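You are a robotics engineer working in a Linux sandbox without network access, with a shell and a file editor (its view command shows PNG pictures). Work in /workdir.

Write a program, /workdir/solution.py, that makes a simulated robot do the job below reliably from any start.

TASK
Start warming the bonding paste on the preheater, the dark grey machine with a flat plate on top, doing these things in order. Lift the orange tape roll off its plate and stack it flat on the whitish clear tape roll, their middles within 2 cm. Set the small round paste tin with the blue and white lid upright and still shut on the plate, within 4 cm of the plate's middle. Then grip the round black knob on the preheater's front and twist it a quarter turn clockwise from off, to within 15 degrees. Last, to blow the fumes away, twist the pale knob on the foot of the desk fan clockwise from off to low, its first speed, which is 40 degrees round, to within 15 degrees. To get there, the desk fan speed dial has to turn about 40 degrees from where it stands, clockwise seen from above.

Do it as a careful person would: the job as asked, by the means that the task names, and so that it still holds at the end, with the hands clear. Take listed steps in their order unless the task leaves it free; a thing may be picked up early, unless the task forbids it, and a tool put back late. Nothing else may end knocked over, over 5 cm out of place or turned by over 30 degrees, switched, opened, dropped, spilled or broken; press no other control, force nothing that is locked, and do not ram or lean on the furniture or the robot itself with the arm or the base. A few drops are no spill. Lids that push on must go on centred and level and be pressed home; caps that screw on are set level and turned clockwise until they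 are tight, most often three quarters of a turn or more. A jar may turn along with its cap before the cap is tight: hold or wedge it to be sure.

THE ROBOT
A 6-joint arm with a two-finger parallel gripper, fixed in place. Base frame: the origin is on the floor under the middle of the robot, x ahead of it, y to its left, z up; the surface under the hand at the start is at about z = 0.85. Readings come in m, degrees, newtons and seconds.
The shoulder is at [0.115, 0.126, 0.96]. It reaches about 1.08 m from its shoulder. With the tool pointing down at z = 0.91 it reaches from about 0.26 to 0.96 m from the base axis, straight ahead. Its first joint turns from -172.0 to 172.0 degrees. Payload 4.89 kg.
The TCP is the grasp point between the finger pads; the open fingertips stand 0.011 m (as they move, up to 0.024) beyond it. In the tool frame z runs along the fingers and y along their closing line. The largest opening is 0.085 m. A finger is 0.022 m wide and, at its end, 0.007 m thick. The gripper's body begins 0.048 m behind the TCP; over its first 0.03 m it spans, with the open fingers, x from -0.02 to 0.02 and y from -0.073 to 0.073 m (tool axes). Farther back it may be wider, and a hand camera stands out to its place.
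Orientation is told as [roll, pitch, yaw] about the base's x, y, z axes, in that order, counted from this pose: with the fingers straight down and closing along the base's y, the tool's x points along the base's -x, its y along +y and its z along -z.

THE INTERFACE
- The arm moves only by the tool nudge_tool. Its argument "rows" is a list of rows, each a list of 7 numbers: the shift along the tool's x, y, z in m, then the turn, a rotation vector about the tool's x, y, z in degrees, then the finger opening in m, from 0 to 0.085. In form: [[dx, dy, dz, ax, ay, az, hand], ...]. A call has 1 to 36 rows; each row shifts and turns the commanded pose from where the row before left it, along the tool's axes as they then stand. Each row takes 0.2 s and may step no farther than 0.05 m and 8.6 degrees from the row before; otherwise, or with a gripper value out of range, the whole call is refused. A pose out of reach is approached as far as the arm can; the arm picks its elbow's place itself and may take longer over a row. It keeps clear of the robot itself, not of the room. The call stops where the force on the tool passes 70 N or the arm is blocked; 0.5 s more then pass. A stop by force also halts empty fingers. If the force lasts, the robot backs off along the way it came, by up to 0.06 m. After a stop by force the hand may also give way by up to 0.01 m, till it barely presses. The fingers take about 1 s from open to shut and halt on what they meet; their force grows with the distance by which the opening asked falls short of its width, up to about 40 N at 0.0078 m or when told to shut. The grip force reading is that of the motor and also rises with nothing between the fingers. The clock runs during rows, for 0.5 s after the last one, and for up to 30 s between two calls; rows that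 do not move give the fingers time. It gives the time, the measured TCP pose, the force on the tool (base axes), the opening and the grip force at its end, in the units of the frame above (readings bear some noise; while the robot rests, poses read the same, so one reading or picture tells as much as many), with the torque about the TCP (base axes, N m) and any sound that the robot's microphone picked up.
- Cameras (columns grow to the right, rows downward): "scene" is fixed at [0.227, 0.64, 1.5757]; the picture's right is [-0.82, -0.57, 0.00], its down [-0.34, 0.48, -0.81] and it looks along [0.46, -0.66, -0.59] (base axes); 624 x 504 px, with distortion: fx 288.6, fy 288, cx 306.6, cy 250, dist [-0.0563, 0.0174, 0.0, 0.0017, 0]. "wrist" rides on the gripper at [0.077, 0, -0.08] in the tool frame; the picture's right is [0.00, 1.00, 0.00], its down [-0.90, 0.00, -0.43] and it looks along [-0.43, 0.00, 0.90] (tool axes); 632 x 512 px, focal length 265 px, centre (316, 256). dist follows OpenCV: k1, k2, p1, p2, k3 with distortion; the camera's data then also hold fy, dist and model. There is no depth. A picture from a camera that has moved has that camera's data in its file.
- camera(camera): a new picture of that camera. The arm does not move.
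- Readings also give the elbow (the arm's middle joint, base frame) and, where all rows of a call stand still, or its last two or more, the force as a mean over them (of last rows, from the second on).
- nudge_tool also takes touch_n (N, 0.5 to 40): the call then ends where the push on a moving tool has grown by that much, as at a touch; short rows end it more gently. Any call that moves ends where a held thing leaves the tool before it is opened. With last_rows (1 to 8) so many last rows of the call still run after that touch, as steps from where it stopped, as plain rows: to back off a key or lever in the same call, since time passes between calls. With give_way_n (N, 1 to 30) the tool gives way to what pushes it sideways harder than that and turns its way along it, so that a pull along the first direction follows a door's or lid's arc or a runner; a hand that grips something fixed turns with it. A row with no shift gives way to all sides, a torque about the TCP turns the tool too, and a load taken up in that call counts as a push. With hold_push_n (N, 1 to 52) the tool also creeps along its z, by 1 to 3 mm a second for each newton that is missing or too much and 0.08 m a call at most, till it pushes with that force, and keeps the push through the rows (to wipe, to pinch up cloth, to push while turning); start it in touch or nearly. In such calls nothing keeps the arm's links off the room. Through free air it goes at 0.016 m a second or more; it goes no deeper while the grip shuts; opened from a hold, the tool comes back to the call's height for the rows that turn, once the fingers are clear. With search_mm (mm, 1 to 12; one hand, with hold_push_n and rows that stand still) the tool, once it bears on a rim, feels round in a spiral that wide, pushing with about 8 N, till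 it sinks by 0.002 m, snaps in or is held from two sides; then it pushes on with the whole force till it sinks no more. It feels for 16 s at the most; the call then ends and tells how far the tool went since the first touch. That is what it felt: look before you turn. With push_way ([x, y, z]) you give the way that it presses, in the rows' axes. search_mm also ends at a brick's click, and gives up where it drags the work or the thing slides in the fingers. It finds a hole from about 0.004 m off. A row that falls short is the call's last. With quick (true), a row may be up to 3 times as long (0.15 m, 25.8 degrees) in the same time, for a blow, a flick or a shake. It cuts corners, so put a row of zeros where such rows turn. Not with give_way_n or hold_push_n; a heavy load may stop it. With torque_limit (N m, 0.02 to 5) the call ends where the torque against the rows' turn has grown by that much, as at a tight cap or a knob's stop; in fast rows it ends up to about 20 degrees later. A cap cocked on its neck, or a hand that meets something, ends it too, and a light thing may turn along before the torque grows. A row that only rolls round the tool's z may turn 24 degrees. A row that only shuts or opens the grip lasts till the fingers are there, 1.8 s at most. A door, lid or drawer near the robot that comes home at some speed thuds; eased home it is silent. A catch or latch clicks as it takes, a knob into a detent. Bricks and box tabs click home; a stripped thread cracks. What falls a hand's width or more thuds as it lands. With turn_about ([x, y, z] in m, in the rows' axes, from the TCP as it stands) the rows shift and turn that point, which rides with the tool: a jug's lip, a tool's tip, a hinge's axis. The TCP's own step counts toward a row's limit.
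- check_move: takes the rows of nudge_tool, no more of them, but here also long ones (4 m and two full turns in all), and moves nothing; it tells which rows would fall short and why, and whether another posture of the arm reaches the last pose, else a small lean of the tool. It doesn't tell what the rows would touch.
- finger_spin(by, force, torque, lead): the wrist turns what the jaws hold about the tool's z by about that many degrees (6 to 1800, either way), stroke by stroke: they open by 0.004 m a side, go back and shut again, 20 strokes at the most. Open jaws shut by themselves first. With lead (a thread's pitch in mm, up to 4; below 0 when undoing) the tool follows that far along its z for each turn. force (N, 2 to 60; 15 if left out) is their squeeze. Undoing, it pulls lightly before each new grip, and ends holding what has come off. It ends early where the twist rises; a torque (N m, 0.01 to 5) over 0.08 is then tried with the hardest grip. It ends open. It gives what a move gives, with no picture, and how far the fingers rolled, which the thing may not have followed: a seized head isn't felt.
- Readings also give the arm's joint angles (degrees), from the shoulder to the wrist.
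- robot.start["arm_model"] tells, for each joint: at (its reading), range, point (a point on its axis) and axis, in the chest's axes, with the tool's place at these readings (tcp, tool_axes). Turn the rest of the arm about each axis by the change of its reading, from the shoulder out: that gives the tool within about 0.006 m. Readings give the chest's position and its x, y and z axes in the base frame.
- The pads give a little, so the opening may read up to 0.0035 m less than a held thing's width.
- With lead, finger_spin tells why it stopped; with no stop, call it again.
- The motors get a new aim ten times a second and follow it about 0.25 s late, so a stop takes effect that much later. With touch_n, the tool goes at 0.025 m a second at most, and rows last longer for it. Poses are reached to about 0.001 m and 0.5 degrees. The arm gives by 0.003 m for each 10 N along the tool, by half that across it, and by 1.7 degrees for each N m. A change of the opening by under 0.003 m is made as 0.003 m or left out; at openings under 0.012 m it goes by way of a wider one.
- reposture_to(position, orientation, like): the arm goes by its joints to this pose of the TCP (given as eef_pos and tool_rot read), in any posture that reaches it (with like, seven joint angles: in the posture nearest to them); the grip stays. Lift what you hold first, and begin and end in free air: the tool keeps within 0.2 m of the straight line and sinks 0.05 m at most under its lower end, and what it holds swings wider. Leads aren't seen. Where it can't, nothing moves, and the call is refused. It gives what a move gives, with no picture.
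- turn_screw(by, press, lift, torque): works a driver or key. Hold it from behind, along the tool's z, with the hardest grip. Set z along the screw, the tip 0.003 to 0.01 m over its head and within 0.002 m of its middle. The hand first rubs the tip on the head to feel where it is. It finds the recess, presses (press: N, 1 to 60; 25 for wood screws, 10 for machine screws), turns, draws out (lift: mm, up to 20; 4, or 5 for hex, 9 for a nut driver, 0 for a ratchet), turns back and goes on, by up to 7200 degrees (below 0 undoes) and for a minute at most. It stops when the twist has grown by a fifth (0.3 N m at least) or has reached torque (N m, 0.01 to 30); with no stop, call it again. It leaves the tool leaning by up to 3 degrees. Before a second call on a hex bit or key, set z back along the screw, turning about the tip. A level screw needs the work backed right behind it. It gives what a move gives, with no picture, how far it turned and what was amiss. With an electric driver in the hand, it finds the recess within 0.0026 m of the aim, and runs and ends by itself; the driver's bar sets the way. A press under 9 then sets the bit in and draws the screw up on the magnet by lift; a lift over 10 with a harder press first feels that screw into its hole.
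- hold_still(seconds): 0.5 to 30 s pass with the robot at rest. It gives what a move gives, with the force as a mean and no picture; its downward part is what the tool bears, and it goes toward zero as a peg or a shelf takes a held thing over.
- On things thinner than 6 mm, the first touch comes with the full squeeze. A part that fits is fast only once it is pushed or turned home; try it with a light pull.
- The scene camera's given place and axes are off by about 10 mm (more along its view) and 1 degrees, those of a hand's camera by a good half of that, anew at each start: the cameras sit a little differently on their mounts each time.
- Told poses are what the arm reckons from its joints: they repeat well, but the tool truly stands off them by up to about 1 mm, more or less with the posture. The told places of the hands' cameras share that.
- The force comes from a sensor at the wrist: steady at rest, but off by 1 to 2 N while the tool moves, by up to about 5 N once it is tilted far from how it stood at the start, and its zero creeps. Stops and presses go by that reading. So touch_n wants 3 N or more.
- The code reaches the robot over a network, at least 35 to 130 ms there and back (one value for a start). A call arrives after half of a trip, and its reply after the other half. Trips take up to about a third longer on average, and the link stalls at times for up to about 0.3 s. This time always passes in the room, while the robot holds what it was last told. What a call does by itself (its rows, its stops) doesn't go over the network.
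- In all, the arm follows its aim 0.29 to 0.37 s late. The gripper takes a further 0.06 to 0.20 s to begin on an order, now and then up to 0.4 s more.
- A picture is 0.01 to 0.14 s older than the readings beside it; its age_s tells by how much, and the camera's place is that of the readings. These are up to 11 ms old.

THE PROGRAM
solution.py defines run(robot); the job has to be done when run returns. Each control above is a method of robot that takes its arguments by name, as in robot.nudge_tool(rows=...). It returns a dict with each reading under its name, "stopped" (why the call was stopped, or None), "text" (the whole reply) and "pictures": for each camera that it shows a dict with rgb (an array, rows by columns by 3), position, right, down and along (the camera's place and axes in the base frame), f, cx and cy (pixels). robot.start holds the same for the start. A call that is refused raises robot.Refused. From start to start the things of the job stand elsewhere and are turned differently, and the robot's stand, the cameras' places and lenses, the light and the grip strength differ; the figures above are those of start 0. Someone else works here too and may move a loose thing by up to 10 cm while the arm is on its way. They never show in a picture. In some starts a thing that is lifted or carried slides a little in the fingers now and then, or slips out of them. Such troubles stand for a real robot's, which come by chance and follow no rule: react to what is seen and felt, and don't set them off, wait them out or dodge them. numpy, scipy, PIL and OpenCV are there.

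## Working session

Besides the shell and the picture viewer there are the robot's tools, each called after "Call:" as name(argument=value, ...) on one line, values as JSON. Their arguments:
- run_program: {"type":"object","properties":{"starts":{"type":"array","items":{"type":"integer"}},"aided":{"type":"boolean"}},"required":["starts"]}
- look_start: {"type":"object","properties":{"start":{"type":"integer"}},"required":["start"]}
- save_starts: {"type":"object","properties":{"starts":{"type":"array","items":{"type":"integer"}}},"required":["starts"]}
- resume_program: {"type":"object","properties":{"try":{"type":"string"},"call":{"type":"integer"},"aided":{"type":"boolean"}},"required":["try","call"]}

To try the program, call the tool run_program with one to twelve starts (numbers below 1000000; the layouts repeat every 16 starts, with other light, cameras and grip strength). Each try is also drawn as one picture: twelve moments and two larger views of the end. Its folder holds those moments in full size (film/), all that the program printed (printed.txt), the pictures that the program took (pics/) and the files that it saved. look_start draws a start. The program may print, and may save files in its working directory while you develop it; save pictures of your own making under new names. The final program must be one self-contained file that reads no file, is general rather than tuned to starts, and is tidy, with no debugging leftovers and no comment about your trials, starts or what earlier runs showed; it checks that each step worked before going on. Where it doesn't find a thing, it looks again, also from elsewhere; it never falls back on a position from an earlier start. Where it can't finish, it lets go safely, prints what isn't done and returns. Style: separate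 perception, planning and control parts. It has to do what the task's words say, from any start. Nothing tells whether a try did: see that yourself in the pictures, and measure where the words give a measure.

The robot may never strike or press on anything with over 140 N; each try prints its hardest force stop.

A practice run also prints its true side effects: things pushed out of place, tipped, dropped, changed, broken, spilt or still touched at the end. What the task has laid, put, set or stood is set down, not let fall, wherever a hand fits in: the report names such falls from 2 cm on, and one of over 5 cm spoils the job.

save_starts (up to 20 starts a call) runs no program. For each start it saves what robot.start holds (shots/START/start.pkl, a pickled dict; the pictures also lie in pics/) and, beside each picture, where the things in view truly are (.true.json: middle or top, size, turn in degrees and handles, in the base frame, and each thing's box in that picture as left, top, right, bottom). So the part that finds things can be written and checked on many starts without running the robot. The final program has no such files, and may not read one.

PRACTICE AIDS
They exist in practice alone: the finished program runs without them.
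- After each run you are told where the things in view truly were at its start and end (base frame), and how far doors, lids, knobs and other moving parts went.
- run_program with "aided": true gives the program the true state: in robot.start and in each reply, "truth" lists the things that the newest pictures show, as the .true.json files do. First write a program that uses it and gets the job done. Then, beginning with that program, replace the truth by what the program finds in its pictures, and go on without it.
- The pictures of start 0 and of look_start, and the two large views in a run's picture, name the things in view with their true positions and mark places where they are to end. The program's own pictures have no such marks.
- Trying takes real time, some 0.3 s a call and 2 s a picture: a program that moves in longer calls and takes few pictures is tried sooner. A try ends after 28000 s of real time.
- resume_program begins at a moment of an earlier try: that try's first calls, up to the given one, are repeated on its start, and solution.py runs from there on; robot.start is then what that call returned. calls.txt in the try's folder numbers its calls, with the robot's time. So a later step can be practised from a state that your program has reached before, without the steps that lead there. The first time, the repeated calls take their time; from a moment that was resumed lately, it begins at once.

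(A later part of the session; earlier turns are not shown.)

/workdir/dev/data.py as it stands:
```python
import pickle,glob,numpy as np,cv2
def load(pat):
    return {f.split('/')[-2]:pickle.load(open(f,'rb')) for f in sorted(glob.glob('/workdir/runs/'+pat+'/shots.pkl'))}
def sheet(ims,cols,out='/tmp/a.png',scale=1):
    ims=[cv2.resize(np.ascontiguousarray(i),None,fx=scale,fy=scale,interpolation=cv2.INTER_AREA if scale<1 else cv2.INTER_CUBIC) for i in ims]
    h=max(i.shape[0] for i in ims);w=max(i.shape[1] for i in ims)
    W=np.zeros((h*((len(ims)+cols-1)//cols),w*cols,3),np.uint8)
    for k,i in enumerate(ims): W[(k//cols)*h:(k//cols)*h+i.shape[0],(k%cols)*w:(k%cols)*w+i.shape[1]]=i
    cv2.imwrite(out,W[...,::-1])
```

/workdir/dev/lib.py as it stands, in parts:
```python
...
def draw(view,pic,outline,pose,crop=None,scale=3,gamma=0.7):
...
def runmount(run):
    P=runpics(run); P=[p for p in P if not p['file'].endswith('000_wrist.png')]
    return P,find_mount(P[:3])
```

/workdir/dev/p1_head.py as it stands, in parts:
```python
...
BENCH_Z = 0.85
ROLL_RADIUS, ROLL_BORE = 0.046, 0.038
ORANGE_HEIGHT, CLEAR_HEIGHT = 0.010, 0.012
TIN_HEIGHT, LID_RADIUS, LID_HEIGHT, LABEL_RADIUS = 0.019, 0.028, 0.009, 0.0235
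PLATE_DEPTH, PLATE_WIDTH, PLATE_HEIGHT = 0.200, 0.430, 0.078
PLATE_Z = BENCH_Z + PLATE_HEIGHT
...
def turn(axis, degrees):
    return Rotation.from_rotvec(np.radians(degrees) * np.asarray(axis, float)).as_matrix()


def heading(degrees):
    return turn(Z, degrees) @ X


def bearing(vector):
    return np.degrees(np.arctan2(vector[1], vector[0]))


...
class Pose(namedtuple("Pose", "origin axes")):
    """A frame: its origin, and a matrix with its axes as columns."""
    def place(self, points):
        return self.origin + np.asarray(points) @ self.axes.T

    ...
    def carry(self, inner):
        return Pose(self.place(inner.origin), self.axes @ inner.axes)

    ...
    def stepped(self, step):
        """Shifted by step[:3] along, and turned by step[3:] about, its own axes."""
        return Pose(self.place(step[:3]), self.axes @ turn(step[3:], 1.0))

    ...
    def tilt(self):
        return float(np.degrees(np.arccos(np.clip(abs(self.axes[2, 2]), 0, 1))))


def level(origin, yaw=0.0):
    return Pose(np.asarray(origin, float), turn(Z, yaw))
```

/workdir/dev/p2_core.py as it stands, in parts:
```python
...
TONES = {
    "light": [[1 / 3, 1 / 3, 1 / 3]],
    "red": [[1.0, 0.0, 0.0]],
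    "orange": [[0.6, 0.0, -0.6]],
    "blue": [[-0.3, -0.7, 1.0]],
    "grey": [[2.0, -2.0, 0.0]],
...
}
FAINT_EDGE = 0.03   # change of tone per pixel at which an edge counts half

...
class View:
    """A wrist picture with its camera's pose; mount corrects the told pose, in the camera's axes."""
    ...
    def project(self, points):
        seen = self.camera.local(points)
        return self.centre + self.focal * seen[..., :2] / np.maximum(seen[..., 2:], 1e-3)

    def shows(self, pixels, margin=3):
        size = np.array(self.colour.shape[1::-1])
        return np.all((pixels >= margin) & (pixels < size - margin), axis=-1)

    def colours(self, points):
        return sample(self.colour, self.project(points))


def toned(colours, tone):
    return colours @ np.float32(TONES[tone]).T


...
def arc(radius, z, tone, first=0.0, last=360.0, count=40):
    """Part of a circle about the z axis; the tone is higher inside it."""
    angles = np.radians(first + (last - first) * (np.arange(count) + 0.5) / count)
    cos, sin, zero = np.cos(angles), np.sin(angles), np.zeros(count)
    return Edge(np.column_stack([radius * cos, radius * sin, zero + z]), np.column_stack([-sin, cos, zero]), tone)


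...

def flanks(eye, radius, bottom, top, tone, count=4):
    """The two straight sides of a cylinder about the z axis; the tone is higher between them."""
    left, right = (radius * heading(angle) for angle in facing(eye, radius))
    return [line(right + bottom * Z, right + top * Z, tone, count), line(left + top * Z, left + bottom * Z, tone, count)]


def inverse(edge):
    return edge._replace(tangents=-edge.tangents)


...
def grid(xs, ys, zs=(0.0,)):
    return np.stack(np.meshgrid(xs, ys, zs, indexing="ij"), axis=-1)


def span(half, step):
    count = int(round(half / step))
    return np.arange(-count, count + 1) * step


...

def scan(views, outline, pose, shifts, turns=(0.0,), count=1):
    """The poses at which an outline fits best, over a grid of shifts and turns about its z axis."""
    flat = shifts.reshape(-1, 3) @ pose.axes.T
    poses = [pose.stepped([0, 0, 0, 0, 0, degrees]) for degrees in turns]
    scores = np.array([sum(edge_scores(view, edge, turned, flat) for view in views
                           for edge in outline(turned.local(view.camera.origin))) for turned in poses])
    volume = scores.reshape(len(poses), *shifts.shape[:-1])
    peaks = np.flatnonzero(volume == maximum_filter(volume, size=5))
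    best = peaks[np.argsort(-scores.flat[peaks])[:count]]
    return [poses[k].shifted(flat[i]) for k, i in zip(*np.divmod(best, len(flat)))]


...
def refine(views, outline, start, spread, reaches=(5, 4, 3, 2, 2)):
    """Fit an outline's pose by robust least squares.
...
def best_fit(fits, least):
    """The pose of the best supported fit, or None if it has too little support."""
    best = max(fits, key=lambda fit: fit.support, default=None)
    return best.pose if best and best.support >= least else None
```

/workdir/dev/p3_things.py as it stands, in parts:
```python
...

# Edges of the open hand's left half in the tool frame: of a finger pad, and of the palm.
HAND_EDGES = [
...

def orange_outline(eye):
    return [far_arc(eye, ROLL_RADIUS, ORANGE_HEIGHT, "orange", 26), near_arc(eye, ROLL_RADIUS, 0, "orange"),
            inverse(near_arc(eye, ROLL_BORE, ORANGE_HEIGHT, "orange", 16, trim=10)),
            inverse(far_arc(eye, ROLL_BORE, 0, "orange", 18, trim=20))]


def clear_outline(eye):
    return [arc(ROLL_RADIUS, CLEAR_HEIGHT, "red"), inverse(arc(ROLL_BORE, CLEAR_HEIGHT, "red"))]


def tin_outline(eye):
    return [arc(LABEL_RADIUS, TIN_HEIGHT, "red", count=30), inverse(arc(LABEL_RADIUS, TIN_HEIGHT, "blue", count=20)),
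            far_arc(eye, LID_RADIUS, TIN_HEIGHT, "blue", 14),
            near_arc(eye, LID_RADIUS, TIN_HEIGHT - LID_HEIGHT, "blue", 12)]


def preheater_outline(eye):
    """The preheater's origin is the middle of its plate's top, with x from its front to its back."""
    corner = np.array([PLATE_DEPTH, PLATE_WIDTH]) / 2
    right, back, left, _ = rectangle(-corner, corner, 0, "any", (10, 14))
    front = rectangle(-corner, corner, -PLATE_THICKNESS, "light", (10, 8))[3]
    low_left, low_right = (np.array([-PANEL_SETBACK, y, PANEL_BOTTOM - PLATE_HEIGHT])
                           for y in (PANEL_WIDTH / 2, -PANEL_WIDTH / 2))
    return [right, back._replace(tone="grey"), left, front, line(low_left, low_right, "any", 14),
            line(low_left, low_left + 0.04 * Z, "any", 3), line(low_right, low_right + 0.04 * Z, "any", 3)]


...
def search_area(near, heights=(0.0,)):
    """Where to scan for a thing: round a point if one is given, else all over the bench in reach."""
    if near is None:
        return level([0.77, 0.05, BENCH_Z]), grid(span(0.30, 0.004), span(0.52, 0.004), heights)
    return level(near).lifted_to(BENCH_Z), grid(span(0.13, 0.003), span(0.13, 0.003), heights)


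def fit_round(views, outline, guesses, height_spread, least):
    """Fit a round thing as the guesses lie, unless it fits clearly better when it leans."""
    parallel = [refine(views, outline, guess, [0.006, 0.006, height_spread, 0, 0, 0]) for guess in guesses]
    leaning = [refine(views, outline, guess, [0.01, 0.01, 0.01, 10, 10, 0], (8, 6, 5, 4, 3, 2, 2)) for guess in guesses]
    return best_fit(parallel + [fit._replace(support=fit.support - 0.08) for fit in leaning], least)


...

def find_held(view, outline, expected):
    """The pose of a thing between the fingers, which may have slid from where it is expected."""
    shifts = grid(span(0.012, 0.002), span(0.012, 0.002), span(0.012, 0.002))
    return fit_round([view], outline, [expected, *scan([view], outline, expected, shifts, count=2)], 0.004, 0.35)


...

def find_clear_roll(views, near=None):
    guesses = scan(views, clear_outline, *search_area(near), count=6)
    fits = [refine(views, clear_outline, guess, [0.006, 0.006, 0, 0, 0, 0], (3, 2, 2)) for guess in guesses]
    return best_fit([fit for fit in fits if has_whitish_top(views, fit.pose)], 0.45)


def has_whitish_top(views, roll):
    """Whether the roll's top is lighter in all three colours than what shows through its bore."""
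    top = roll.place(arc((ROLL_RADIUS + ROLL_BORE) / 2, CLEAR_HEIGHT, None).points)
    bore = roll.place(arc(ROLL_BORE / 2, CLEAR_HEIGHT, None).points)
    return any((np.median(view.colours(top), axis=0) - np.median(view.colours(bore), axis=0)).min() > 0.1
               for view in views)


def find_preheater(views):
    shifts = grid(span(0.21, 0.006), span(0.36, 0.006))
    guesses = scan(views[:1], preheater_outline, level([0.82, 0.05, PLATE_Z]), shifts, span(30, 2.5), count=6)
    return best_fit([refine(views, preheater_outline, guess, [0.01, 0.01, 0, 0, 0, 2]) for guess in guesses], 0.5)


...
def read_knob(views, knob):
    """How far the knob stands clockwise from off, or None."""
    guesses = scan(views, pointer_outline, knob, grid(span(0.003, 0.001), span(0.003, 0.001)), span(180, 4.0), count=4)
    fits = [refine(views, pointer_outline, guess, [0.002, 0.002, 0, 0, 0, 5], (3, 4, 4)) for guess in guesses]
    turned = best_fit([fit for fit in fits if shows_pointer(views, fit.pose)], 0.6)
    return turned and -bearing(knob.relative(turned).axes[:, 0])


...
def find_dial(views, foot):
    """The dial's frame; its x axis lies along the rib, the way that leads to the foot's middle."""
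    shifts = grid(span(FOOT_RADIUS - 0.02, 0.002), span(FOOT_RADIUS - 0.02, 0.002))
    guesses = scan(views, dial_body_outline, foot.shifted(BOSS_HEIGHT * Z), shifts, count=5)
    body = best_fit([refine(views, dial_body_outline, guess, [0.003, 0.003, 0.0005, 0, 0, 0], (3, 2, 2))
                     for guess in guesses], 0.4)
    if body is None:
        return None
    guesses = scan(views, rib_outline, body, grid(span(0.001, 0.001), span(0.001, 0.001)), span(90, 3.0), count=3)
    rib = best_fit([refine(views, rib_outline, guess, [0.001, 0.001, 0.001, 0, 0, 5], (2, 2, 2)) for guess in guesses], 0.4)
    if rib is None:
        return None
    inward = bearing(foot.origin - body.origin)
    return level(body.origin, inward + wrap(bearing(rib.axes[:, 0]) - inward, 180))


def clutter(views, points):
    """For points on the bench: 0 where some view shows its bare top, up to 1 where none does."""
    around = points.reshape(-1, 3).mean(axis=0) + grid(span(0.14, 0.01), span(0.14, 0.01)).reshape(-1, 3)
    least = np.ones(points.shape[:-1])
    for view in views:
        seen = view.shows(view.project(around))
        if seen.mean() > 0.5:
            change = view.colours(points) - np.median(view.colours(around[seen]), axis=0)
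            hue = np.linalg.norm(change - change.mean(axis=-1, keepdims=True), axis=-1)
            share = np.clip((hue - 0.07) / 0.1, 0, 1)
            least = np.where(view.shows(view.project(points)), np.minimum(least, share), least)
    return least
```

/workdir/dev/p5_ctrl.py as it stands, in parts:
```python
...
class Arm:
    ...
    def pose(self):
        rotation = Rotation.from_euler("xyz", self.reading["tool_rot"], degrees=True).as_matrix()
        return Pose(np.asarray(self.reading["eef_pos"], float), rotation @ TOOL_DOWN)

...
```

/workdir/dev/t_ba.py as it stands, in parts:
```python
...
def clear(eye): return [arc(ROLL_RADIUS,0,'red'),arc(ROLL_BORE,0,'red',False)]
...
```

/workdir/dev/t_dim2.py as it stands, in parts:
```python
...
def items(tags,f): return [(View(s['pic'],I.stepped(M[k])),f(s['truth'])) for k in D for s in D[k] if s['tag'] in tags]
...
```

View /tmp/a.png

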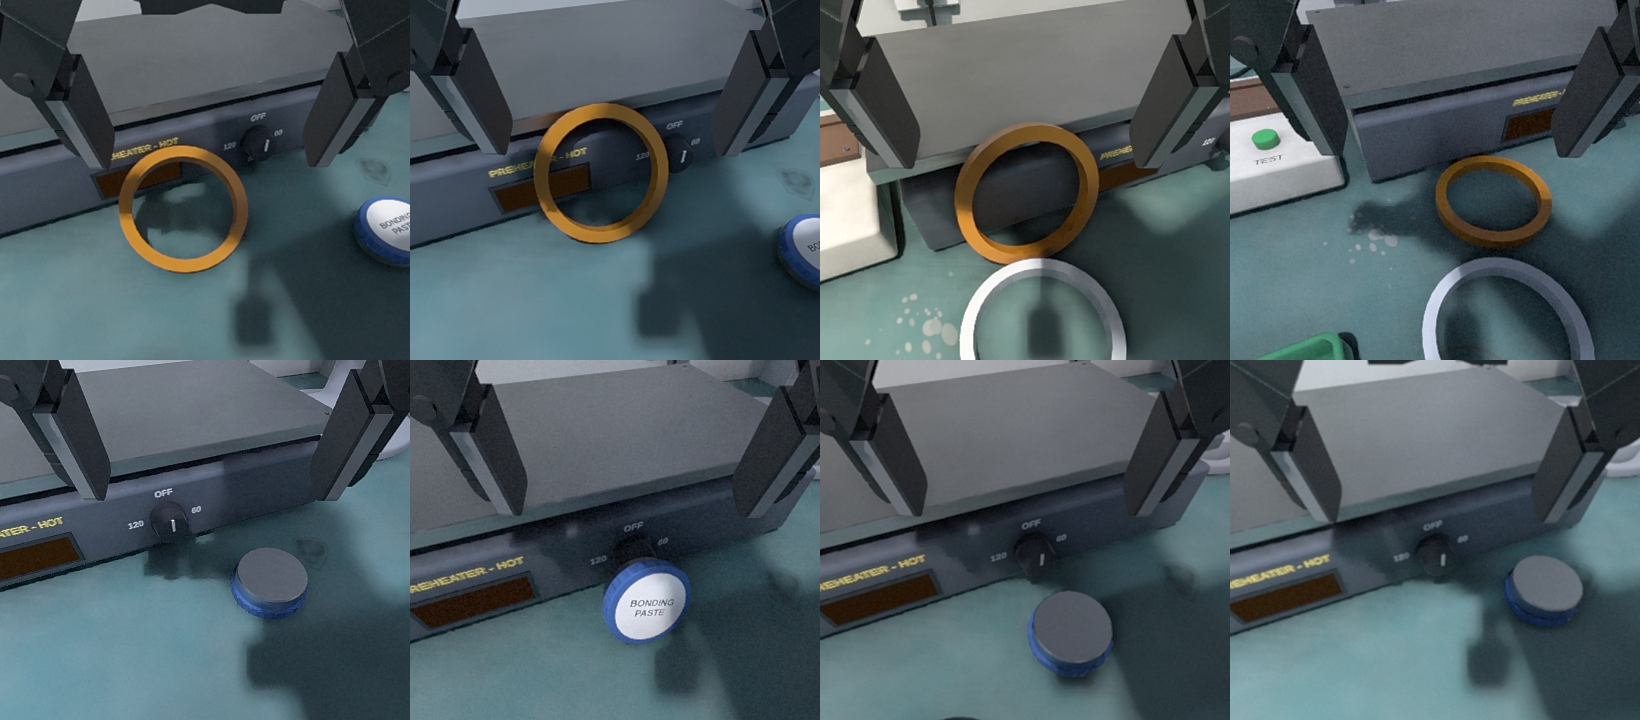

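```bash
cd /workdir/dev && python3 - <<'E'
import re
p=open('p3_things.py').read()
old=p[p.index('def fit_round('):p.index('def find_clear_roll(')]
new='''def fit_round(views, outline, guesses, height_spread):
    """Fits of a round thing as the guesses lie, and leaning ones, which have to fit clearly better."""
    parallel = [refine(views, outline, guess, [0.006, 0.006, height_spread, 0, 0, 0]) for guess in guesses]
    leaning = [refine(views, outline, guess, [0.01, 0.01, 0.01, 10, 10, 0], (8, 6, 5, 4, 3, 2, 2)) for guess in guesses]
    return parallel + [fit._replace(support=fit.support - 0.08) for fit in leaning]


def fit_lying(views, outline, near, heights):
    """Fits of a round thing that lies flat at one of the heights, or leans near one."""
    base, shifts = search_area(near, np.array(heights) - BENCH_Z)
    return fit_round(views, outline, scan(views, outline, base, shifts, count=5), 0)


def find_in_hand(view, outline, expected):
    """The pose of a thing at or between the fingers, close to where it is expected."""
    shifts = grid(span(0.012, 0.002), span(0.012, 0.002), span(0.012, 0.002))
    guesses = [expected, *scan([view], outline, expected, shifts, count=2)]
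    return best_fit(fit_round([view], outline, guesses, 0.004), 0.35)


def find_orange_roll(views, near=None):
    fits = fit_lying(views, orange_outline, near, (BENCH_Z, BENCH_Z + CLEAR_HEIGHT, PLATE_Z))
    return best_fit([fit for fit in fits if has_orange_top(views, fit.pose)], 0.45)


def has_orange_top(views, roll):
    top = roll.place(arc(ROLL_MIDWALL, ORANGE_HEIGHT, None).points)
    return any(np.median(toned(view.colours(top), "orange")) > ORANGE_TONE for view in views)


def find_tin(views, near=None):
    return best_fit(fit_lying(views, tin_outline, near, (BENCH_Z, PLATE_Z)), 0.6)


'''
p=p.replace(old,new).replace('arc((ROLL_RADIUS + ROLL_BORE) / 2, CLEAR_HEIGHT','arc(ROLL_MIDWALL, CLEAR_HEIGHT')
p=p.replace('# Edges of the open hand','ORANGE_TONE = 0.3   # the orange roll\'s tone lies well above this, and that of grey things below\n\n# Edges of the open hand')
old=p[p.index('def clutter('):]
new='''def hues(colours):
    """Log colours without their lightness, so that they are the same in sun and shade."""
    plain = np.log(np.maximum(np.exp(colours) - 7, 3))
    return plain - plain.mean(axis=-1, keepdims=True)


def find_bench_hue(view, preheater):
    in_front = grid(np.linspace(-0.32, -0.15, 12), np.linspace(-0.2, 0.2, 20), [-PLATE_HEIGHT]).reshape(-1, 3)
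    return np.median(hues(view.colours(preheater.place(in_front))), axis=0)


def clutter(views, bench_hue, points):
    """For points on the bench: 0 where some view shows its bare top, up to 1 where none does."""
    least = np.ones(points.shape[:-1])
    for view in views:
        change = np.linalg.norm(hues(view.colours(points)) - bench_hue, axis=-1)
        least = np.minimum(least, np.where(view.shows(view.project(points)), np.clip(change / 0.1 - 1.2, 0, 1), 1))
    return least


'''
p=p.replace(old,new)
open('p3_things.py','w').write(p)
p=open('p1_head.py').read()
p=p.replace('ROLL_RADIUS, ROLL_BORE = 0.046, 0.038\n','ROLL_RADIUS, ROLL_MIDWALL, ROLL_BORE = 0.046, 0.042, 0.038\n')
open('p1_head.py','w').write(p)
E
cat > v.py <<'E'
from lib import *
np.set_printoptions(precision=2,suppress=True,linewidth=150)
ims=[]
for run in ['009_start202','009_start205','006_start114','006_start119','006_start122','006_start125']:
    P,M=runmount(run); O=[View(p,M) for p in P[:3]]
    pre=find_preheater(O[::-1]); ref=find_bench_hue(O[2],pre)
    G=grid(.66+span(.16,.0015)[::-1],.05+span(.36,.0015)[::-1],[.85])[:,:,0]
    ims.append(np.clip(255*((np.exp(O[2].colours(G))-10).clip(0)/255)**.7,0,255).astype(np.uint8))
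    ims.append(np.dstack([np.uint8(255*clutter(O,ref,G))]*3))
    print(run,ref)
sheet(ims,4,scale=.8)
E
python3 v.py
```

```text
009_start202 [-0.29  0.1   0.19]
009_start205 [-0.2   0.12  0.08]
006_start114 [-0.23  0.1   0.13]
006_start119 [-0.31  0.08  0.22]
006_start122 [-0.24  0.1   0.14]
006_start125 [-0.33  0.11  0.22]
```

View /tmp/a.png

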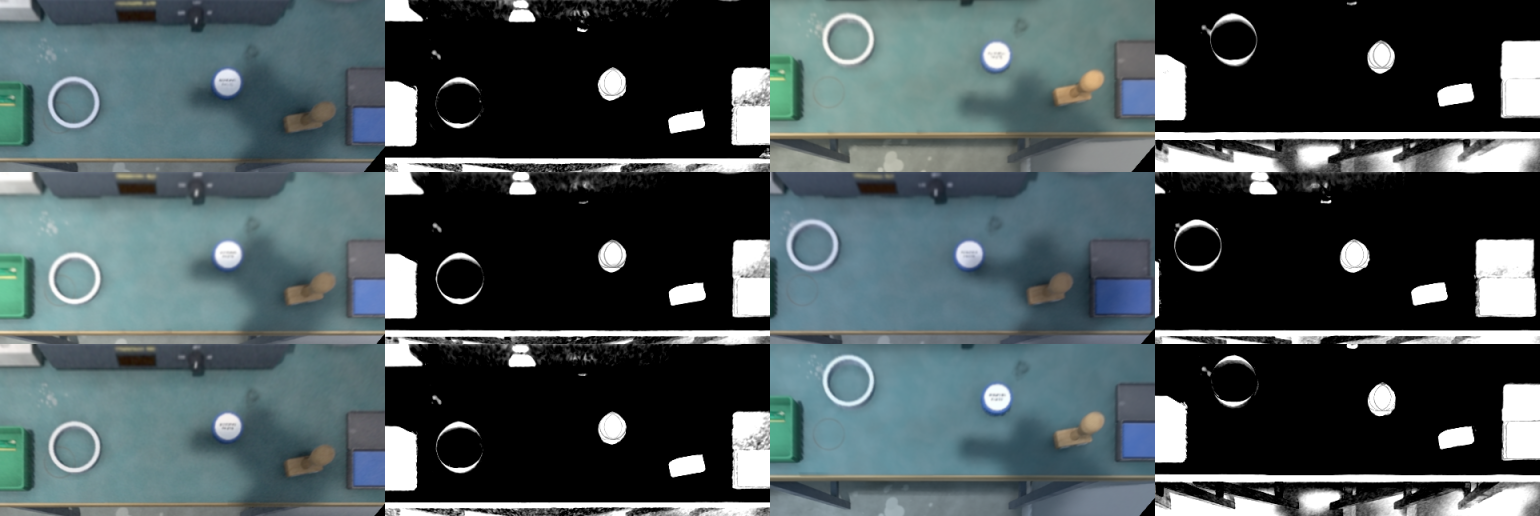

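```bash
cd /workdir/dev && mkdir -p old && cp p[0-9]_*.py old/ && python3 - <<'E'
from lib import *
D=load('004_start1')
S=list(D.values())[0]
T=[s for s in S if s['tag']=='over'][-1]['truth']
for k,v in T.items(): print(k,{a:b for a,b in v.items() if a in('centre','size','top','pivot')})
E
grep -h -B3 -A6 "held thing left" ../runs/00[5-9]*/log.txt | cut -c1-200 | head -80
```

```text
heat tape roll {'centre': [0.857, 0.19, 0.933], 'size': [0.092, 0.092, 0.01]}
clear tape roll {'centre': [0.679, 0.173, 0.856], 'size': [0.092, 0.092, 0.012]}
bonding paste tin {'centre': [0.657, -0.01, 0.858], 'size': [0.05, 0.05, 0.016]}
preheater plate {'top': [0.88, 0.105, 0.928], 'size': [0.43, 0.2]}
preheater dial {'centre': [0.761, 0.05, 0.884], 'pivot': [0.77, 0.05, 0.884]}
desk fan speed dial {'centre': [0.861, -0.208, 0.897], 'pivot': [0.861, -0.208, 0.886]}
desk fan vanes {'centre': [0.887, -0.22, 1.115], 'pivot': [0.911, -0.231, 1.115]}
rubber stamp {'centre': [0.59, -0.15, 0.889], 'size': [0.062, 0.032, 0.078]}
paste tin lid {'centre': [0.657, -0.01, 0.865], 'size': [0.056, 0.056, 0.009]}
ink pad {'centre': [0.62, -0.29, 0.858], 'size': [0.11, 0.144, 0.016]}
desk fan {'centre': [0.924, -0.237, 1.049], 'size': [0.268, 0.22, 0.399]}
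preheater {'centre': [0.877, 0.105, 0.889], 'size': [0.43, 0.216, 0.078]}
test button {'centre': [0.806, 0.375, 0.894]}
    83.7000 set_fingers [0.5959, 0.2399, 0.8794] [0.7, -1.1, 0.0] F [-0.1, 0.3, 0.4] T [0.0, -0.02, 0.0] o 0.0091 37.7000 
    85.0000 follow [0.5954, 0.2398, 0.9218] [0.7, -1.1, 0.0] F [-0.4, 0.1, -0.3] T [-0.01, -0.05, 0.0] o 0.0099 0.6000 
> line_up [0.5961 0.1972 0.8523 t1.4 y0.0] [0.5964 0.1970 0.8620 t0.0 y0.0] [0.0000 0.0420 0.0270 t0.0 y180.0]
    85.7000 follow [0.596, 0.2392, 0.9221] [0.5, -0.7, 0.0] F [-0.5, -0.2, -0.2] T [0.03, -0.07, -0.01] o 0.0000 30.5000 stopped in row 1: the held thing left the tool; the commanded pose is now the m
!  line_up stopped in row 1: the held thing left the tool; the commanded pose is now the measured one
!  stack_rolls stopped in row 1: the held thing left the tool; the commanded pose is now the measured one
> free_hand
> let_go 0.0200
    87.0000 set_fingers [0.596, 0.2391, 0.9222] [0.5, -0.7, 0.0] F [-0.9, -0.3, -0.5] T [0.05, -0.13, 0.0] o 0.0200 0.0000 
    88.2000 follow [0.5961, 0.239, 0.9618] [0.5, -0.7, 0.0] F [-0.4, -0.1, -0.2] T [0.01, -0.04, -0.01] o 0.0200 0.0000 
> stack_rolls
    88.2000 follow [0.5961, 0.239, 0.9618] [0.5, -0.7, 0.0] F [-0.4, -0.1, -0.2] T [0.01, -0.04, -0.01] o 0.0200 0.0000 
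--
    38.8000 set_fingers [0.8469, 0.2419, 0.955] [0.2, -0.2, -0.1] F [-0.6, 0.3, 0.2] T [-0.01, -0.11, -0.01] o 0.0108 20.7000 
    39.8000 follow [0.8466, 0.2416, 0.9704] [0.2, -0.2, -0.1] F [-0.8, 0.2, -0.6] T [-0.02, -0.11, -0.02] o 0.0115 0.2000 
> line_up [0.8464 0.2000 0.9280 t0.0 y0.0] [0.5888 0.1820 0.8620 t0.0 y0.0] [0.0000 0.0420 0.0270 t0.0 y180.0]
    40.6000 follow [0.8373, 0.2405, 0.9696] [0.2, -0.1, -0.1] F [-0.5, 0.3, -0.2] T [-0.04, -0.07, 0.01] o 0.0000 17.3000 stopped in row 1: the held thing left the tool; the commanded pose is now the 
!  line_up stopped in row 1: the held thing left the tool; the commanded pose is now the measured one
!  stack_rolls stopped in row 1: the held thing left the tool; the commanded pose is now the measured one
> free_hand
> let_go 0.0200
    42.0000 set_fingers [0.8371, 0.2407, 0.9693] [0.2, -0.2, -0.1] F [-0.7, 0.5, -0.1] T [-0.07, -0.11, 0.0] o 0.0200 0.1000 
    43.2000 follow [0.8374, 0.2408, 1.0047] [0.2, -0.2, -0.1] F [-0.4, 0.2, -0.2] T [-0.02, -0.07, -0.01] o 0.0200 0.0000 
> stack_rolls
    43.2000 follow [0.8374, 0.2408, 1.0047] [0.2, -0.2, -0.1] F [-0.4, 0.2, -0.2] T [-0.02, -0.07, -0.01] o 0.0200 0.0000 
```

```bash
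cd /workdir/dev && python3 - <<'E'
p=open('p1_head.py').read()
p=p.replace('TIN_HEIGHT, LID_RADIUS, LID_HEIGHT, LABEL_RADIUS = 0.019, 0.028, 0.009, 0.0235\n',
 'TIN_RADIUS, TIN_HEIGHT = 0.025, 0.019\nLID_RADIUS, LID_HEIGHT, LABEL_RADIUS = 0.028, 0.009, 0.0235\n')
p=p.replace('''        return float(np.degrees(np.arccos(np.clip(abs(self.axes[2, 2]), 0, 1))))''',
'''        """The angle between its z axis and straight up."""
        return float(np.degrees(np.arccos(np.clip(self.axes[2, 2], -1, 1))))''')
p=p.replace('''    return Pose(np.asarray(origin, float), turn(Z, yaw))
''','''    return Pose(np.asarray(origin, float), turn(Z, yaw))


def spins(yaws):
    return [level(np.zeros(3), yaw) for yaw in yaws]
''')
open('p1_head.py','w').write(p)

p=open('p2_core.py').read()
p=p.replace('''FAINT_EDGE = 0.03   # change''','''PALE_ORANGE = 0.15  # whatever is less orange than this counts as not orange at all
FAINT_EDGE = 0.03   # change''')
p=p.replace('''    return colours @ np.float32(TONES[tone]).T
''','''    values = colours @ np.float32(TONES[tone]).T
    return np.maximum(values, PALE_ORANGE) if tone == "orange" else values
''')
p=p.replace('''def flanks(''','''def silhouette(eye, radius, facing_z, averted_z, tone, count):
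    """The outline of a short cylinder: one of its rims where its wall faces the eye, else the other."""
    circle = arc(radius, 0.0, tone, count=count)
    heights = np.where(circle.points @ eye > radius ** 2, facing_z, averted_z)
    return circle._replace(points=circle.points + np.outer(heights, Z))


def flanks(''')
p=p.replace('''def scan(views, outline, pose, shifts, turns=(0.0,), count=1):
    """The poses at which an outline fits best, over a grid of shifts and turns about its z axis."""
    flat = shifts.reshape(-1, 3) @ pose.axes.T
    poses = [pose.stepped([0, 0, 0, 0, 0, degrees]) for degrees in turns]
''','''def scan(views, outline, pose, shifts, stances=None, count=1):
    """The poses at which an outline fits best, over a grid of shifts and a list of stances in a pose's frame."""
    flat = shifts.reshape(-1, 3) @ pose.axes.T
    poses = [pose.carry(stance) for stance in stances] if stances else [pose]
''')
open('p2_core.py','w').write(p)

p=open('p3_things.py').read()
p=p.replace('''ORANGE_TONE = 0.3   # the orange roll's tone lies well above this, and that of grey things below

''','')
old=p[p.index('def orange_outline('):p.index('def clear_outline(')]
p=p.replace(old,'''def orange_outline(eye):
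    return [silhouette(eye, ROLL_RADIUS, 0, ORANGE_HEIGHT, "orange", 46),
            inverse(silhouette(eye, ROLL_BORE, ORANGE_HEIGHT, 0, "orange", 34))]


''')
old=p[p.index('def tin_outline('):p.index('def preheater_outline(')]
p=p.replace(old,'''def tin_outline(eye):
    """The label and the lid's outline; from below, the grey underside and the lid's outline."""
    lip = TIN_HEIGHT - LID_HEIGHT
    if eye[2] < lip:
        return [inverse(arc(TIN_RADIUS, 0, "grey", count=50)),
                inverse(silhouette(eye, LID_RADIUS, TIN_HEIGHT, lip, "blue", 26))]
    return [arc(LABEL_RADIUS, TIN_HEIGHT, "red", count=30), inverse(arc(LABEL_RADIUS, TIN_HEIGHT, "blue", count=20)),
            silhouette(eye, LID_RADIUS, lip, TIN_HEIGHT, "blue", 26)]


''')
old=p[p.index('def fit_round('):p.index('def find_clear_roll(')]
p=p.replace(old,'''def leanings(radius, height, most):
    """The stances in which a fallen round thing may rest on the bench, tilted by up to `most`."""
    stances = []
    for tilt in range(15, most + 1, 15):
        sin, cos = np.sin(np.radians(tilt)), np.cos(np.radians(tilt))
        stances += [Pose((radius * sin + height * max(0, -cos)) * Z, turn(heading(azimuth), tilt))
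                    for azimuth in np.linspace(0, 360, max(1, round(24 * sin)), endpoint=False)]
    return stances


def fit_parallel(views, outline, guesses, height_spread):
    return [refine(views, outline, guess, [0.006, 0.006, height_spread, 0, 0, 0]) for guess in guesses]


def fit_leaning(views, outline, guesses):
    """Fits that are free to lean; they are marked down, so they count only where they are clearly better."""
    fits = [refine(views, outline, guess, [0.01, 0.01, 0.01, 10, 10, 0], (8, 6, 5, 4, 3, 2, 2)) for guess in guesses]
    return [fit._replace(support=fit.support - 0.08) for fit in fits]


def find_lying(views, outline, near, heights, stances, least):
    """The pose of a round thing that lies at one of the heights, or else has fallen into one of the stances."""
    guesses = scan(views, outline, *search_area(near, np.array(heights) - BENCH_Z), count=5)
    fits = fit_parallel(views, outline, guesses, 0) + fit_leaning(views, outline, guesses)
    if near is not None and best_fit(fits, least + 0.15) is None:
        fits += fit_leaning(views, outline, scan(views, outline, *search_area(near), stances, count=12))
    return best_fit(fits, least)


def find_at_hand(view, outline, expected):
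    """The pose of a thing at or between the fingers, close to where it is expected."""
    shifts = grid(span(0.012, 0.002), span(0.012, 0.002), span(0.012, 0.002))
    guesses = [expected, *scan([view], outline, expected, shifts, count=2)]
    return best_fit(fit_parallel([view], outline, guesses, 0.004) + fit_leaning([view], outline, guesses), 0.35)


def find_orange_roll(views, near=None):
    heights = (BENCH_Z, BENCH_Z + CLEAR_HEIGHT, PLATE_Z)
    return find_lying(views, orange_outline, near, heights, leanings(ROLL_RADIUS, ORANGE_HEIGHT, 90), 0.45)


def find_tin(views, near=None):
    return find_lying(views, tin_outline, near, (BENCH_Z, PLATE_Z), leanings(LID_RADIUS, TIN_HEIGHT, 180), 0.6)


''')
p=p.replace('shifts, span(30, 2.5), count=6)','shifts, spins(span(30, 2.5)), count=6)').replace('span(180, 4.0), count=4)','spins(span(180, 4.0)), count=4)').replace('span(90, 3.0), count=3)','spins(span(90, 3.0)), count=3)')
open('p3_things.py','w').write(p)
E
sed -i 's/find_held/find_at_hand/g' t_find.py
time python3 t_find.py '004_*' orange,tin,held
```

```text
orange over      mean [ 2.5 -0.4  1.   0.1] max [4.5 2.4 3.9 0.5] sup 0.85 2nd 0.44 t 0.6 [('004_start13', array([ 5.8, -0.4, -0. ,  0. ]), (0.91, 0.35))]
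orange ring      mean [ 1.2 -0.1 -0.5  0.4] max [3.5 1.6 2.2 1.5] sup 0.66 2nd 0.43 t 0.1 
orange ringhover mean [ 0.7 -0.4 -0.2  0.3] max [1.8 2.6 1.4 1.1] sup 0.45 2nd 0.49 t 0.8 [('004_start2', array([-3.2, -1.7,  0. , 67.5]), (0.68, 0.38)), ('004_start3', array([nan, nan, nan, nan]), (0.45, 0.29))]
orange stack     mean [ 1.3 -0.3 -0.7  0.4] max [3.5 1.9 2.9 0.9] sup 0.58 2nd 0.43 t 0.3 
orange end       mean [ 2.2 -0.9 -0.   0. ] max [4.7 1.9 0.  0. ] sup 0.72 2nd 0.61 t 0.3 [('004_start1', array([  4.9,   3.9, -12. ,   0. ]), (0.89, 0.57)), ('004_start2', array([ 3.4,  4.5, -6.3,  3.5]), (0.75, 0.36)), ('004_start3', array([  3.9,   5.6, -12. ,   0. ]), (0.89, 0.34)), ('004_start7', array([ 5.2, -0.1,  0. ,  0. ]), (0.72, 0.24))]
tin over         mean [ 0.8 -1.4  0.   0. ] max [4.2 2.8 0.  0. ] sup 0.91 2nd 0.47 t 0.5 
tin tin          mean [ 0.4 -0.5  0.   0. ] max [1.7 1.6 0.  0. ] sup 0.9 2nd 0.59 t 0.1 
tin tinhover     mean [ 0.4 -0.2  0.   0. ] max [1.8 1.6 0.  0. ] sup 0.81 2nd 0.31 t 0.1 
tin tinplaced    mean [ 0.8 -0.2  0.   0. ] max [3.3 1.9 0.  0. ] sup 0.96 2nd 0.46 t 0.1 
tin end          mean [ 0.9 -1.3  0.   0. ] max [1.9 1.4 0.  0. ] sup 0.83 2nd 0.58 t 0.3 [('004_start1', array([-4.9,  0.4,  4.6,  6.3]), (0.85, 0.5)), ('004_start13', array([-0.3, -2.1,  3.2,  5.8]), (0.87, 0.54)), ('004_start2', array([-5.5, -1.6,  6.7,  5.7]), (0.85, 0.56)), ('004_start3', array([-6.7, -1.3,  5. ,  6.8]), (0.83, 0.54)), ('004_start6', array([ 6.5, -1.7,  0. ,  0. ]), (0.98, 0.58)), ('004_start7', array([ 6.7, -0.1,  0. ,  0. ]), (0.96, 0.54))]
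held ringheld    mean [-0.3  0.   0.2  0.9] max [1.8 2.1 1.6 4.4] sup 0.33 2nd 0.09 t 0.1 [('004_start3', array([nan, nan, nan, nan]), (0.33, 0.02))]
held ringcarry   mean [ 1.1 -0.2 -1.1  0.9] max [1.9 2.1 1.6 2.2] sup 0.14 2nd 0.14 t 0.0 [('004_start13', array([nan, nan, nan, nan]), (0.14, 0.14)), ('004_start5', array([nan, nan, nan, nan]), (0.34, 0))]
held ringlow     mean [ 0.4  0.1 -0.4  0. ] max [1.  2.6 2.6 0. ] sup 0.03 2nd 0.17 t 0.1 [('004_start13', array([nan, nan, nan, nan]), (0.03, 0.0)), ('004_start3', array([nan, nan, nan, nan]), (0.33, 0.03)), ('004_start5', array([nan, nan, nan, nan]), (0.33, 0))]
held tinheld     mean [0.1 0.1 0.6 0. ] max [1.4 1.6 1.1 0. ] sup 0.79 2nd 0.24 t 0.1 
held tincarry    mean [0.  0.1 0.4 0. ] max [0.6 2.1 1.3 0. ] sup 0.75 2nd 0.29 t 0.1 
real	0m29.617s
user	0m35.762s
sys	0m0.456s
```

```bash
cd /workdir/dev && sed -i 's/^PALE_ORANGE = 0.15/PALE_ORANGE = -9.0/' p2_core.py && python3 t_find.py '004_*' orange,held | cut -c1-330
cat > v.py <<'E'
from lib import *
D=load('004_*'); ims=[]
for k,tag in [('004_start13','ringlow'),('004_start13','ringcarry'),('004_start3','ringhover'),('004_start3','ringheld'),('004_start5','ringlow'),('004_start2','ringhover')]:
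    s=[s for s in D[k] if s['tag']==tag][-1]
    ims.append(s['pic']['rgb'][::-1,::-1])
sheet(ims,3,scale=.7)
E
python3 v.py
```

```text
orange over      mean [ 2.2  0.5 -0.   0. ] max [3.8 2.5 0.  0. ] sup 0.84 2nd 0.72 t 0.8 [('004_start13', array([ 6.1, -0.1, -0. ,  0. ]), (0.9, 0.67)), ('004_start6', array([ 1.4, -2.3,  5.4,  0.6]), (0.84, 0.67)), ('004_start7', array([ 8.8, -1.4, -0. ,  0. ]), (0.87, 0.67))]
orange ring      mean [ 0.9 -0.1 -0.   0.2] max [2.6 1.4 2.4 1.1] sup 0.68 2nd 0.4 t 0.2 
orange ringhover mean [ 0.8 -0.2 -0.3  0.4] max [1.6 2.4 2.  1.3] sup 0.56 2nd 0.38 t 0.5 
orange stack     mean [ 0.3 -0.4  0.3  0.2] max [4.4 1.7 3.1 1.7] sup 0.48 2nd 0.41 t 0.6 
orange end       mean [ 2.1 -0.4  0.5  0.8] max [4.9 1.6 2.6 4.1] sup 0.86 2nd 0.74 t 0.4 [('004_start1', array([  5.2,   4.4, -12. ,   0. ]), (0.87, 0.62)), ('004_start13', array([ 5. , -0.6, -0. ,  0. ]), (0.91, 0.74)), ('004_start3', array([  4. ,   6.1, -12. ,   0. ]), (0.89, 0.45))]
held ringheld    mean [-1.   0.1  0.8  0.9] max [2.1 1.8 2.6 3.9] sup 0.52 2nd 0.26 t 0.1 
held ringcarry   mean [-0.2  0.4  0.4  0.2] max [1.6 1.9 2.  1.1] sup 0.24 2nd 0.25 t 0.1 [('004_start13', array([nan, nan, nan, nan]), (0.24, 0.21))]
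held ringlow     mean [-0.2  0.4  0.4  0.7] max [0.8 2.3 1.8 3.4] sup 0.16 2nd 0.24 t 0.1 [('004_start13', array([nan, nan, nan, nan]), (0.16, 0.16))]
held tinheld     mean [0.1 0.1 0.6 0. ] max [1.4 1.6 1.1 0. ] sup 0.79 2nd 0.24 t 0.1 
held tincarry    mean [0.  0.1 0.4 0. ] max [0.6 2.1 1.3 0. ] sup 0.75 2nd 0.29 t 0.1 
```

View /tmp/a.png

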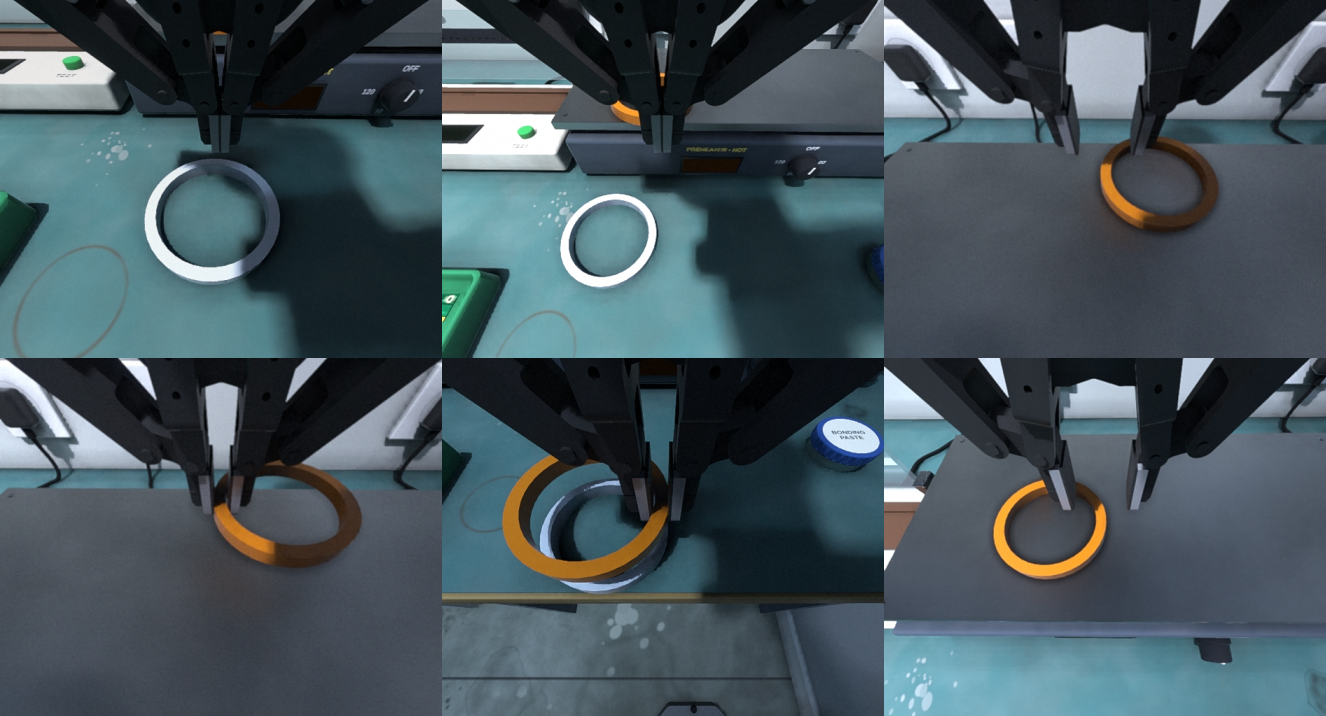

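```bash
cd /workdir/dev && python3 - <<'E'
p=open('p2_core.py').read()
p=p.replace('''PALE_ORANGE = -9.0  # whatever is less orange than this counts as not orange at all
''','').replace('''    values = colours @ np.float32(TONES[tone]).T
    return np.maximum(values, PALE_ORANGE) if tone == "orange" else values
''','''    return colours @ np.float32(TONES[tone]).T
''')
open('p2_core.py','w').write(p)
p=open('p3_things.py').read()
old=p[p.index('def find_lying('):p.index('def find_at_hand(')]
p=p.replace(old,'''def find_lying(views, outline, near, heights, stances, least, has_its_colour):
    """The pose of a round thing that lies at one of the heights, or else has fallen into one of the stances."""
    guesses = scan(views, outline, *search_area(near, np.array(heights) - BENCH_Z), count=6)
    fits = fit_parallel(views, outline, guesses, 0) + fit_leaning(views, outline, guesses)
    fits = [fit for fit in fits if has_its_colour(views, fit.pose)]
    if near is not None and not best_fit(fits, least + 0.15):
        fallen = fit_leaning(views, outline, scan(views, outline, *search_area(near), stances, count=12))
        fits += [fit for fit in fallen if has_its_colour(views, fit.pose)]
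    return best_fit(fits, least)


''')
old=p[p.index('def find_orange_roll('):p.index('def find_clear_roll(')]
p=p.replace(old,'''def find_orange_roll(views, near=None):
    return find_lying(views, orange_outline, near, (BENCH_Z, BENCH_Z + CLEAR_HEIGHT, PLATE_Z),
                      leanings(ROLL_RADIUS, ORANGE_HEIGHT, 90), 0.45, has_orange_top)


def has_orange_top(views, roll):
    top = roll.place(arc(ROLL_MIDWALL, ORANGE_HEIGHT, None).points)
    return any(np.median(toned(view.colours(top), "orange")) > 0.3 for view in views)


def find_tin(views, near=None):
    return find_lying(views, tin_outline, near, (BENCH_Z, PLATE_Z),
                      leanings(LID_RADIUS, TIN_HEIGHT, 180), 0.55, has_blue_lid)


def has_blue_lid(views, tin):
    side = tin.place(arc(LID_RADIUS, TIN_HEIGHT - LID_HEIGHT / 2, None).points)
    return any(np.percentile(toned(view.colours(side), "blue"), 75) > 0.35 for view in views)


''')
open('p3_things.py','w').write(p)
E
cat > t_fall.py <<'E'
import lib,time,sys
from lib import *
np.set_printoptions(precision=3,suppress=True,linewidth=150)
log=[]; bf=lib.best_fit
def spy(fits,least):
    fs=sorted(fits,key=lambda f:-f.support)
    o=[f.support for f in fs if np.linalg.norm(f.pose.origin-fs[0].pose.origin)>.012 or f.pose.axes[:,2]@fs[0].pose.axes[:,2]<.95]
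    log.append((round(fs[0].support,2) if fs else None,round(o[0],2) if o else 0)); return bf(fits,least)
lib.best_fit=spy
ims=[]
for d in sorted(glob.glob('/workdir/runs/'+sys.argv[1])):
    run=d.split('/')[-1]; L=open(d+'/log.txt').read(); P,M=runmount(run)
    for th,f,o in(('orange',find_orange_roll,orange_outline),('paste',find_tin,tin_outline)):
        m=re.search(r'DROP %s.*?pic (\d+)'%th,L,re.S)
        if not m: continue
        n=int(m[1]); V=[View(p,M) for p in P[n-1:n+1]]
        c=V[0].camera; near=c.place([0,0,.22])
        t=time.time(); log.clear(); p=f(V,near)
        print(run,th,p and (p.origin,round(p.tilt),round(bearing(p.axes[:,2]))),log,'%.1fs'%(time.time()-t), p and th=='paste' and np.array([np.percentile(toned(v.colours(p.place(arc(LID_RADIUS,.0145,None).points)),'blue'),75) for v in V]))
        if p and p.tilt>5: ims+= [draw(v,q,o,p,(70,70),2) for v,q in zip(V,P[n-1:n+1])]
sheet(ims,6)
E
python3 t_fall.py '009_*'
```

```text
009_start200 orange (array([0.727, 0.129, 0.874]), 31, -171) [(0.37, 0.3), (0.67, 0.37)] 5.5s False
009_start200 paste None [(None, 0), (None, 0)] 7.2s None
009_start201 orange (array([0.722, 0.142, 0.852]), 0, -109) [(0.8, 0), (0.8, 0)] 0.2s False
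009_start201 paste (array([ 0.701, -0.056,  0.869]), 179, -41) [(0.36, 0), (0.62, 0.38)] 7.6s [0.684 0.526]
009_start202 orange (array([0.72 , 0.222, 0.85 ]), 0, 0) [(0.83, 0), (0.83, 0)] 0.2s False
009_start202 paste (array([0.743, 0.056, 0.873]), 68, -180) [(0.28, 0), (0.81, 0.44)] 7.1s [0.756 0.716]
009_start203 orange (array([0.754, 0.061, 0.89 ]), 61, 179) [(0.3, 0.27), (0.66, 0.32)] 5.8s False
009_start203 paste (array([ 0.716, -0.028,  0.85 ]), 0, 0) [(0.93, 0), (0.93, 0)] 0.3s [0.756 0.752]
009_start204 orange (array([0.763, 0.164, 0.856]), 7, 6) [(0.65, 0), (0.65, 0)] 0.3s False
009_start204 paste (array([0.761, 0.045, 0.868]), 177, -33) [(0.33, 0), (0.66, 0.33)] 8.3s [0.594 0.374]
009_start205 orange (array([0.81 , 0.239, 0.893]), 72, 180) [(0.28, 0.25), (0.57, 0.3)] 6.1s False
009_start205 paste (array([0.776, 0.069, 0.85 ]), 0, 0) [(0.97, 0), (0.97, 0)] 0.2s [0.536 0.517]
009_start206 paste (array([ 0.721, -0.02 ,  0.868]), 177, -35) [(0.36, 0), (0.69, 0.37)] 9.9s [0.679 0.502]
009_start207 orange (array([0.794, 0.046, 0.93 ]), 2, -176) [(0.79, 0.21), (0.79, 0.21)] 0.3s False
009_start207 paste (array([0.716, 0.02 , 0.85 ]), 0, 0) [(0.91, 0), (0.91, 0)] 0.3s [0.753 0.731]
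```

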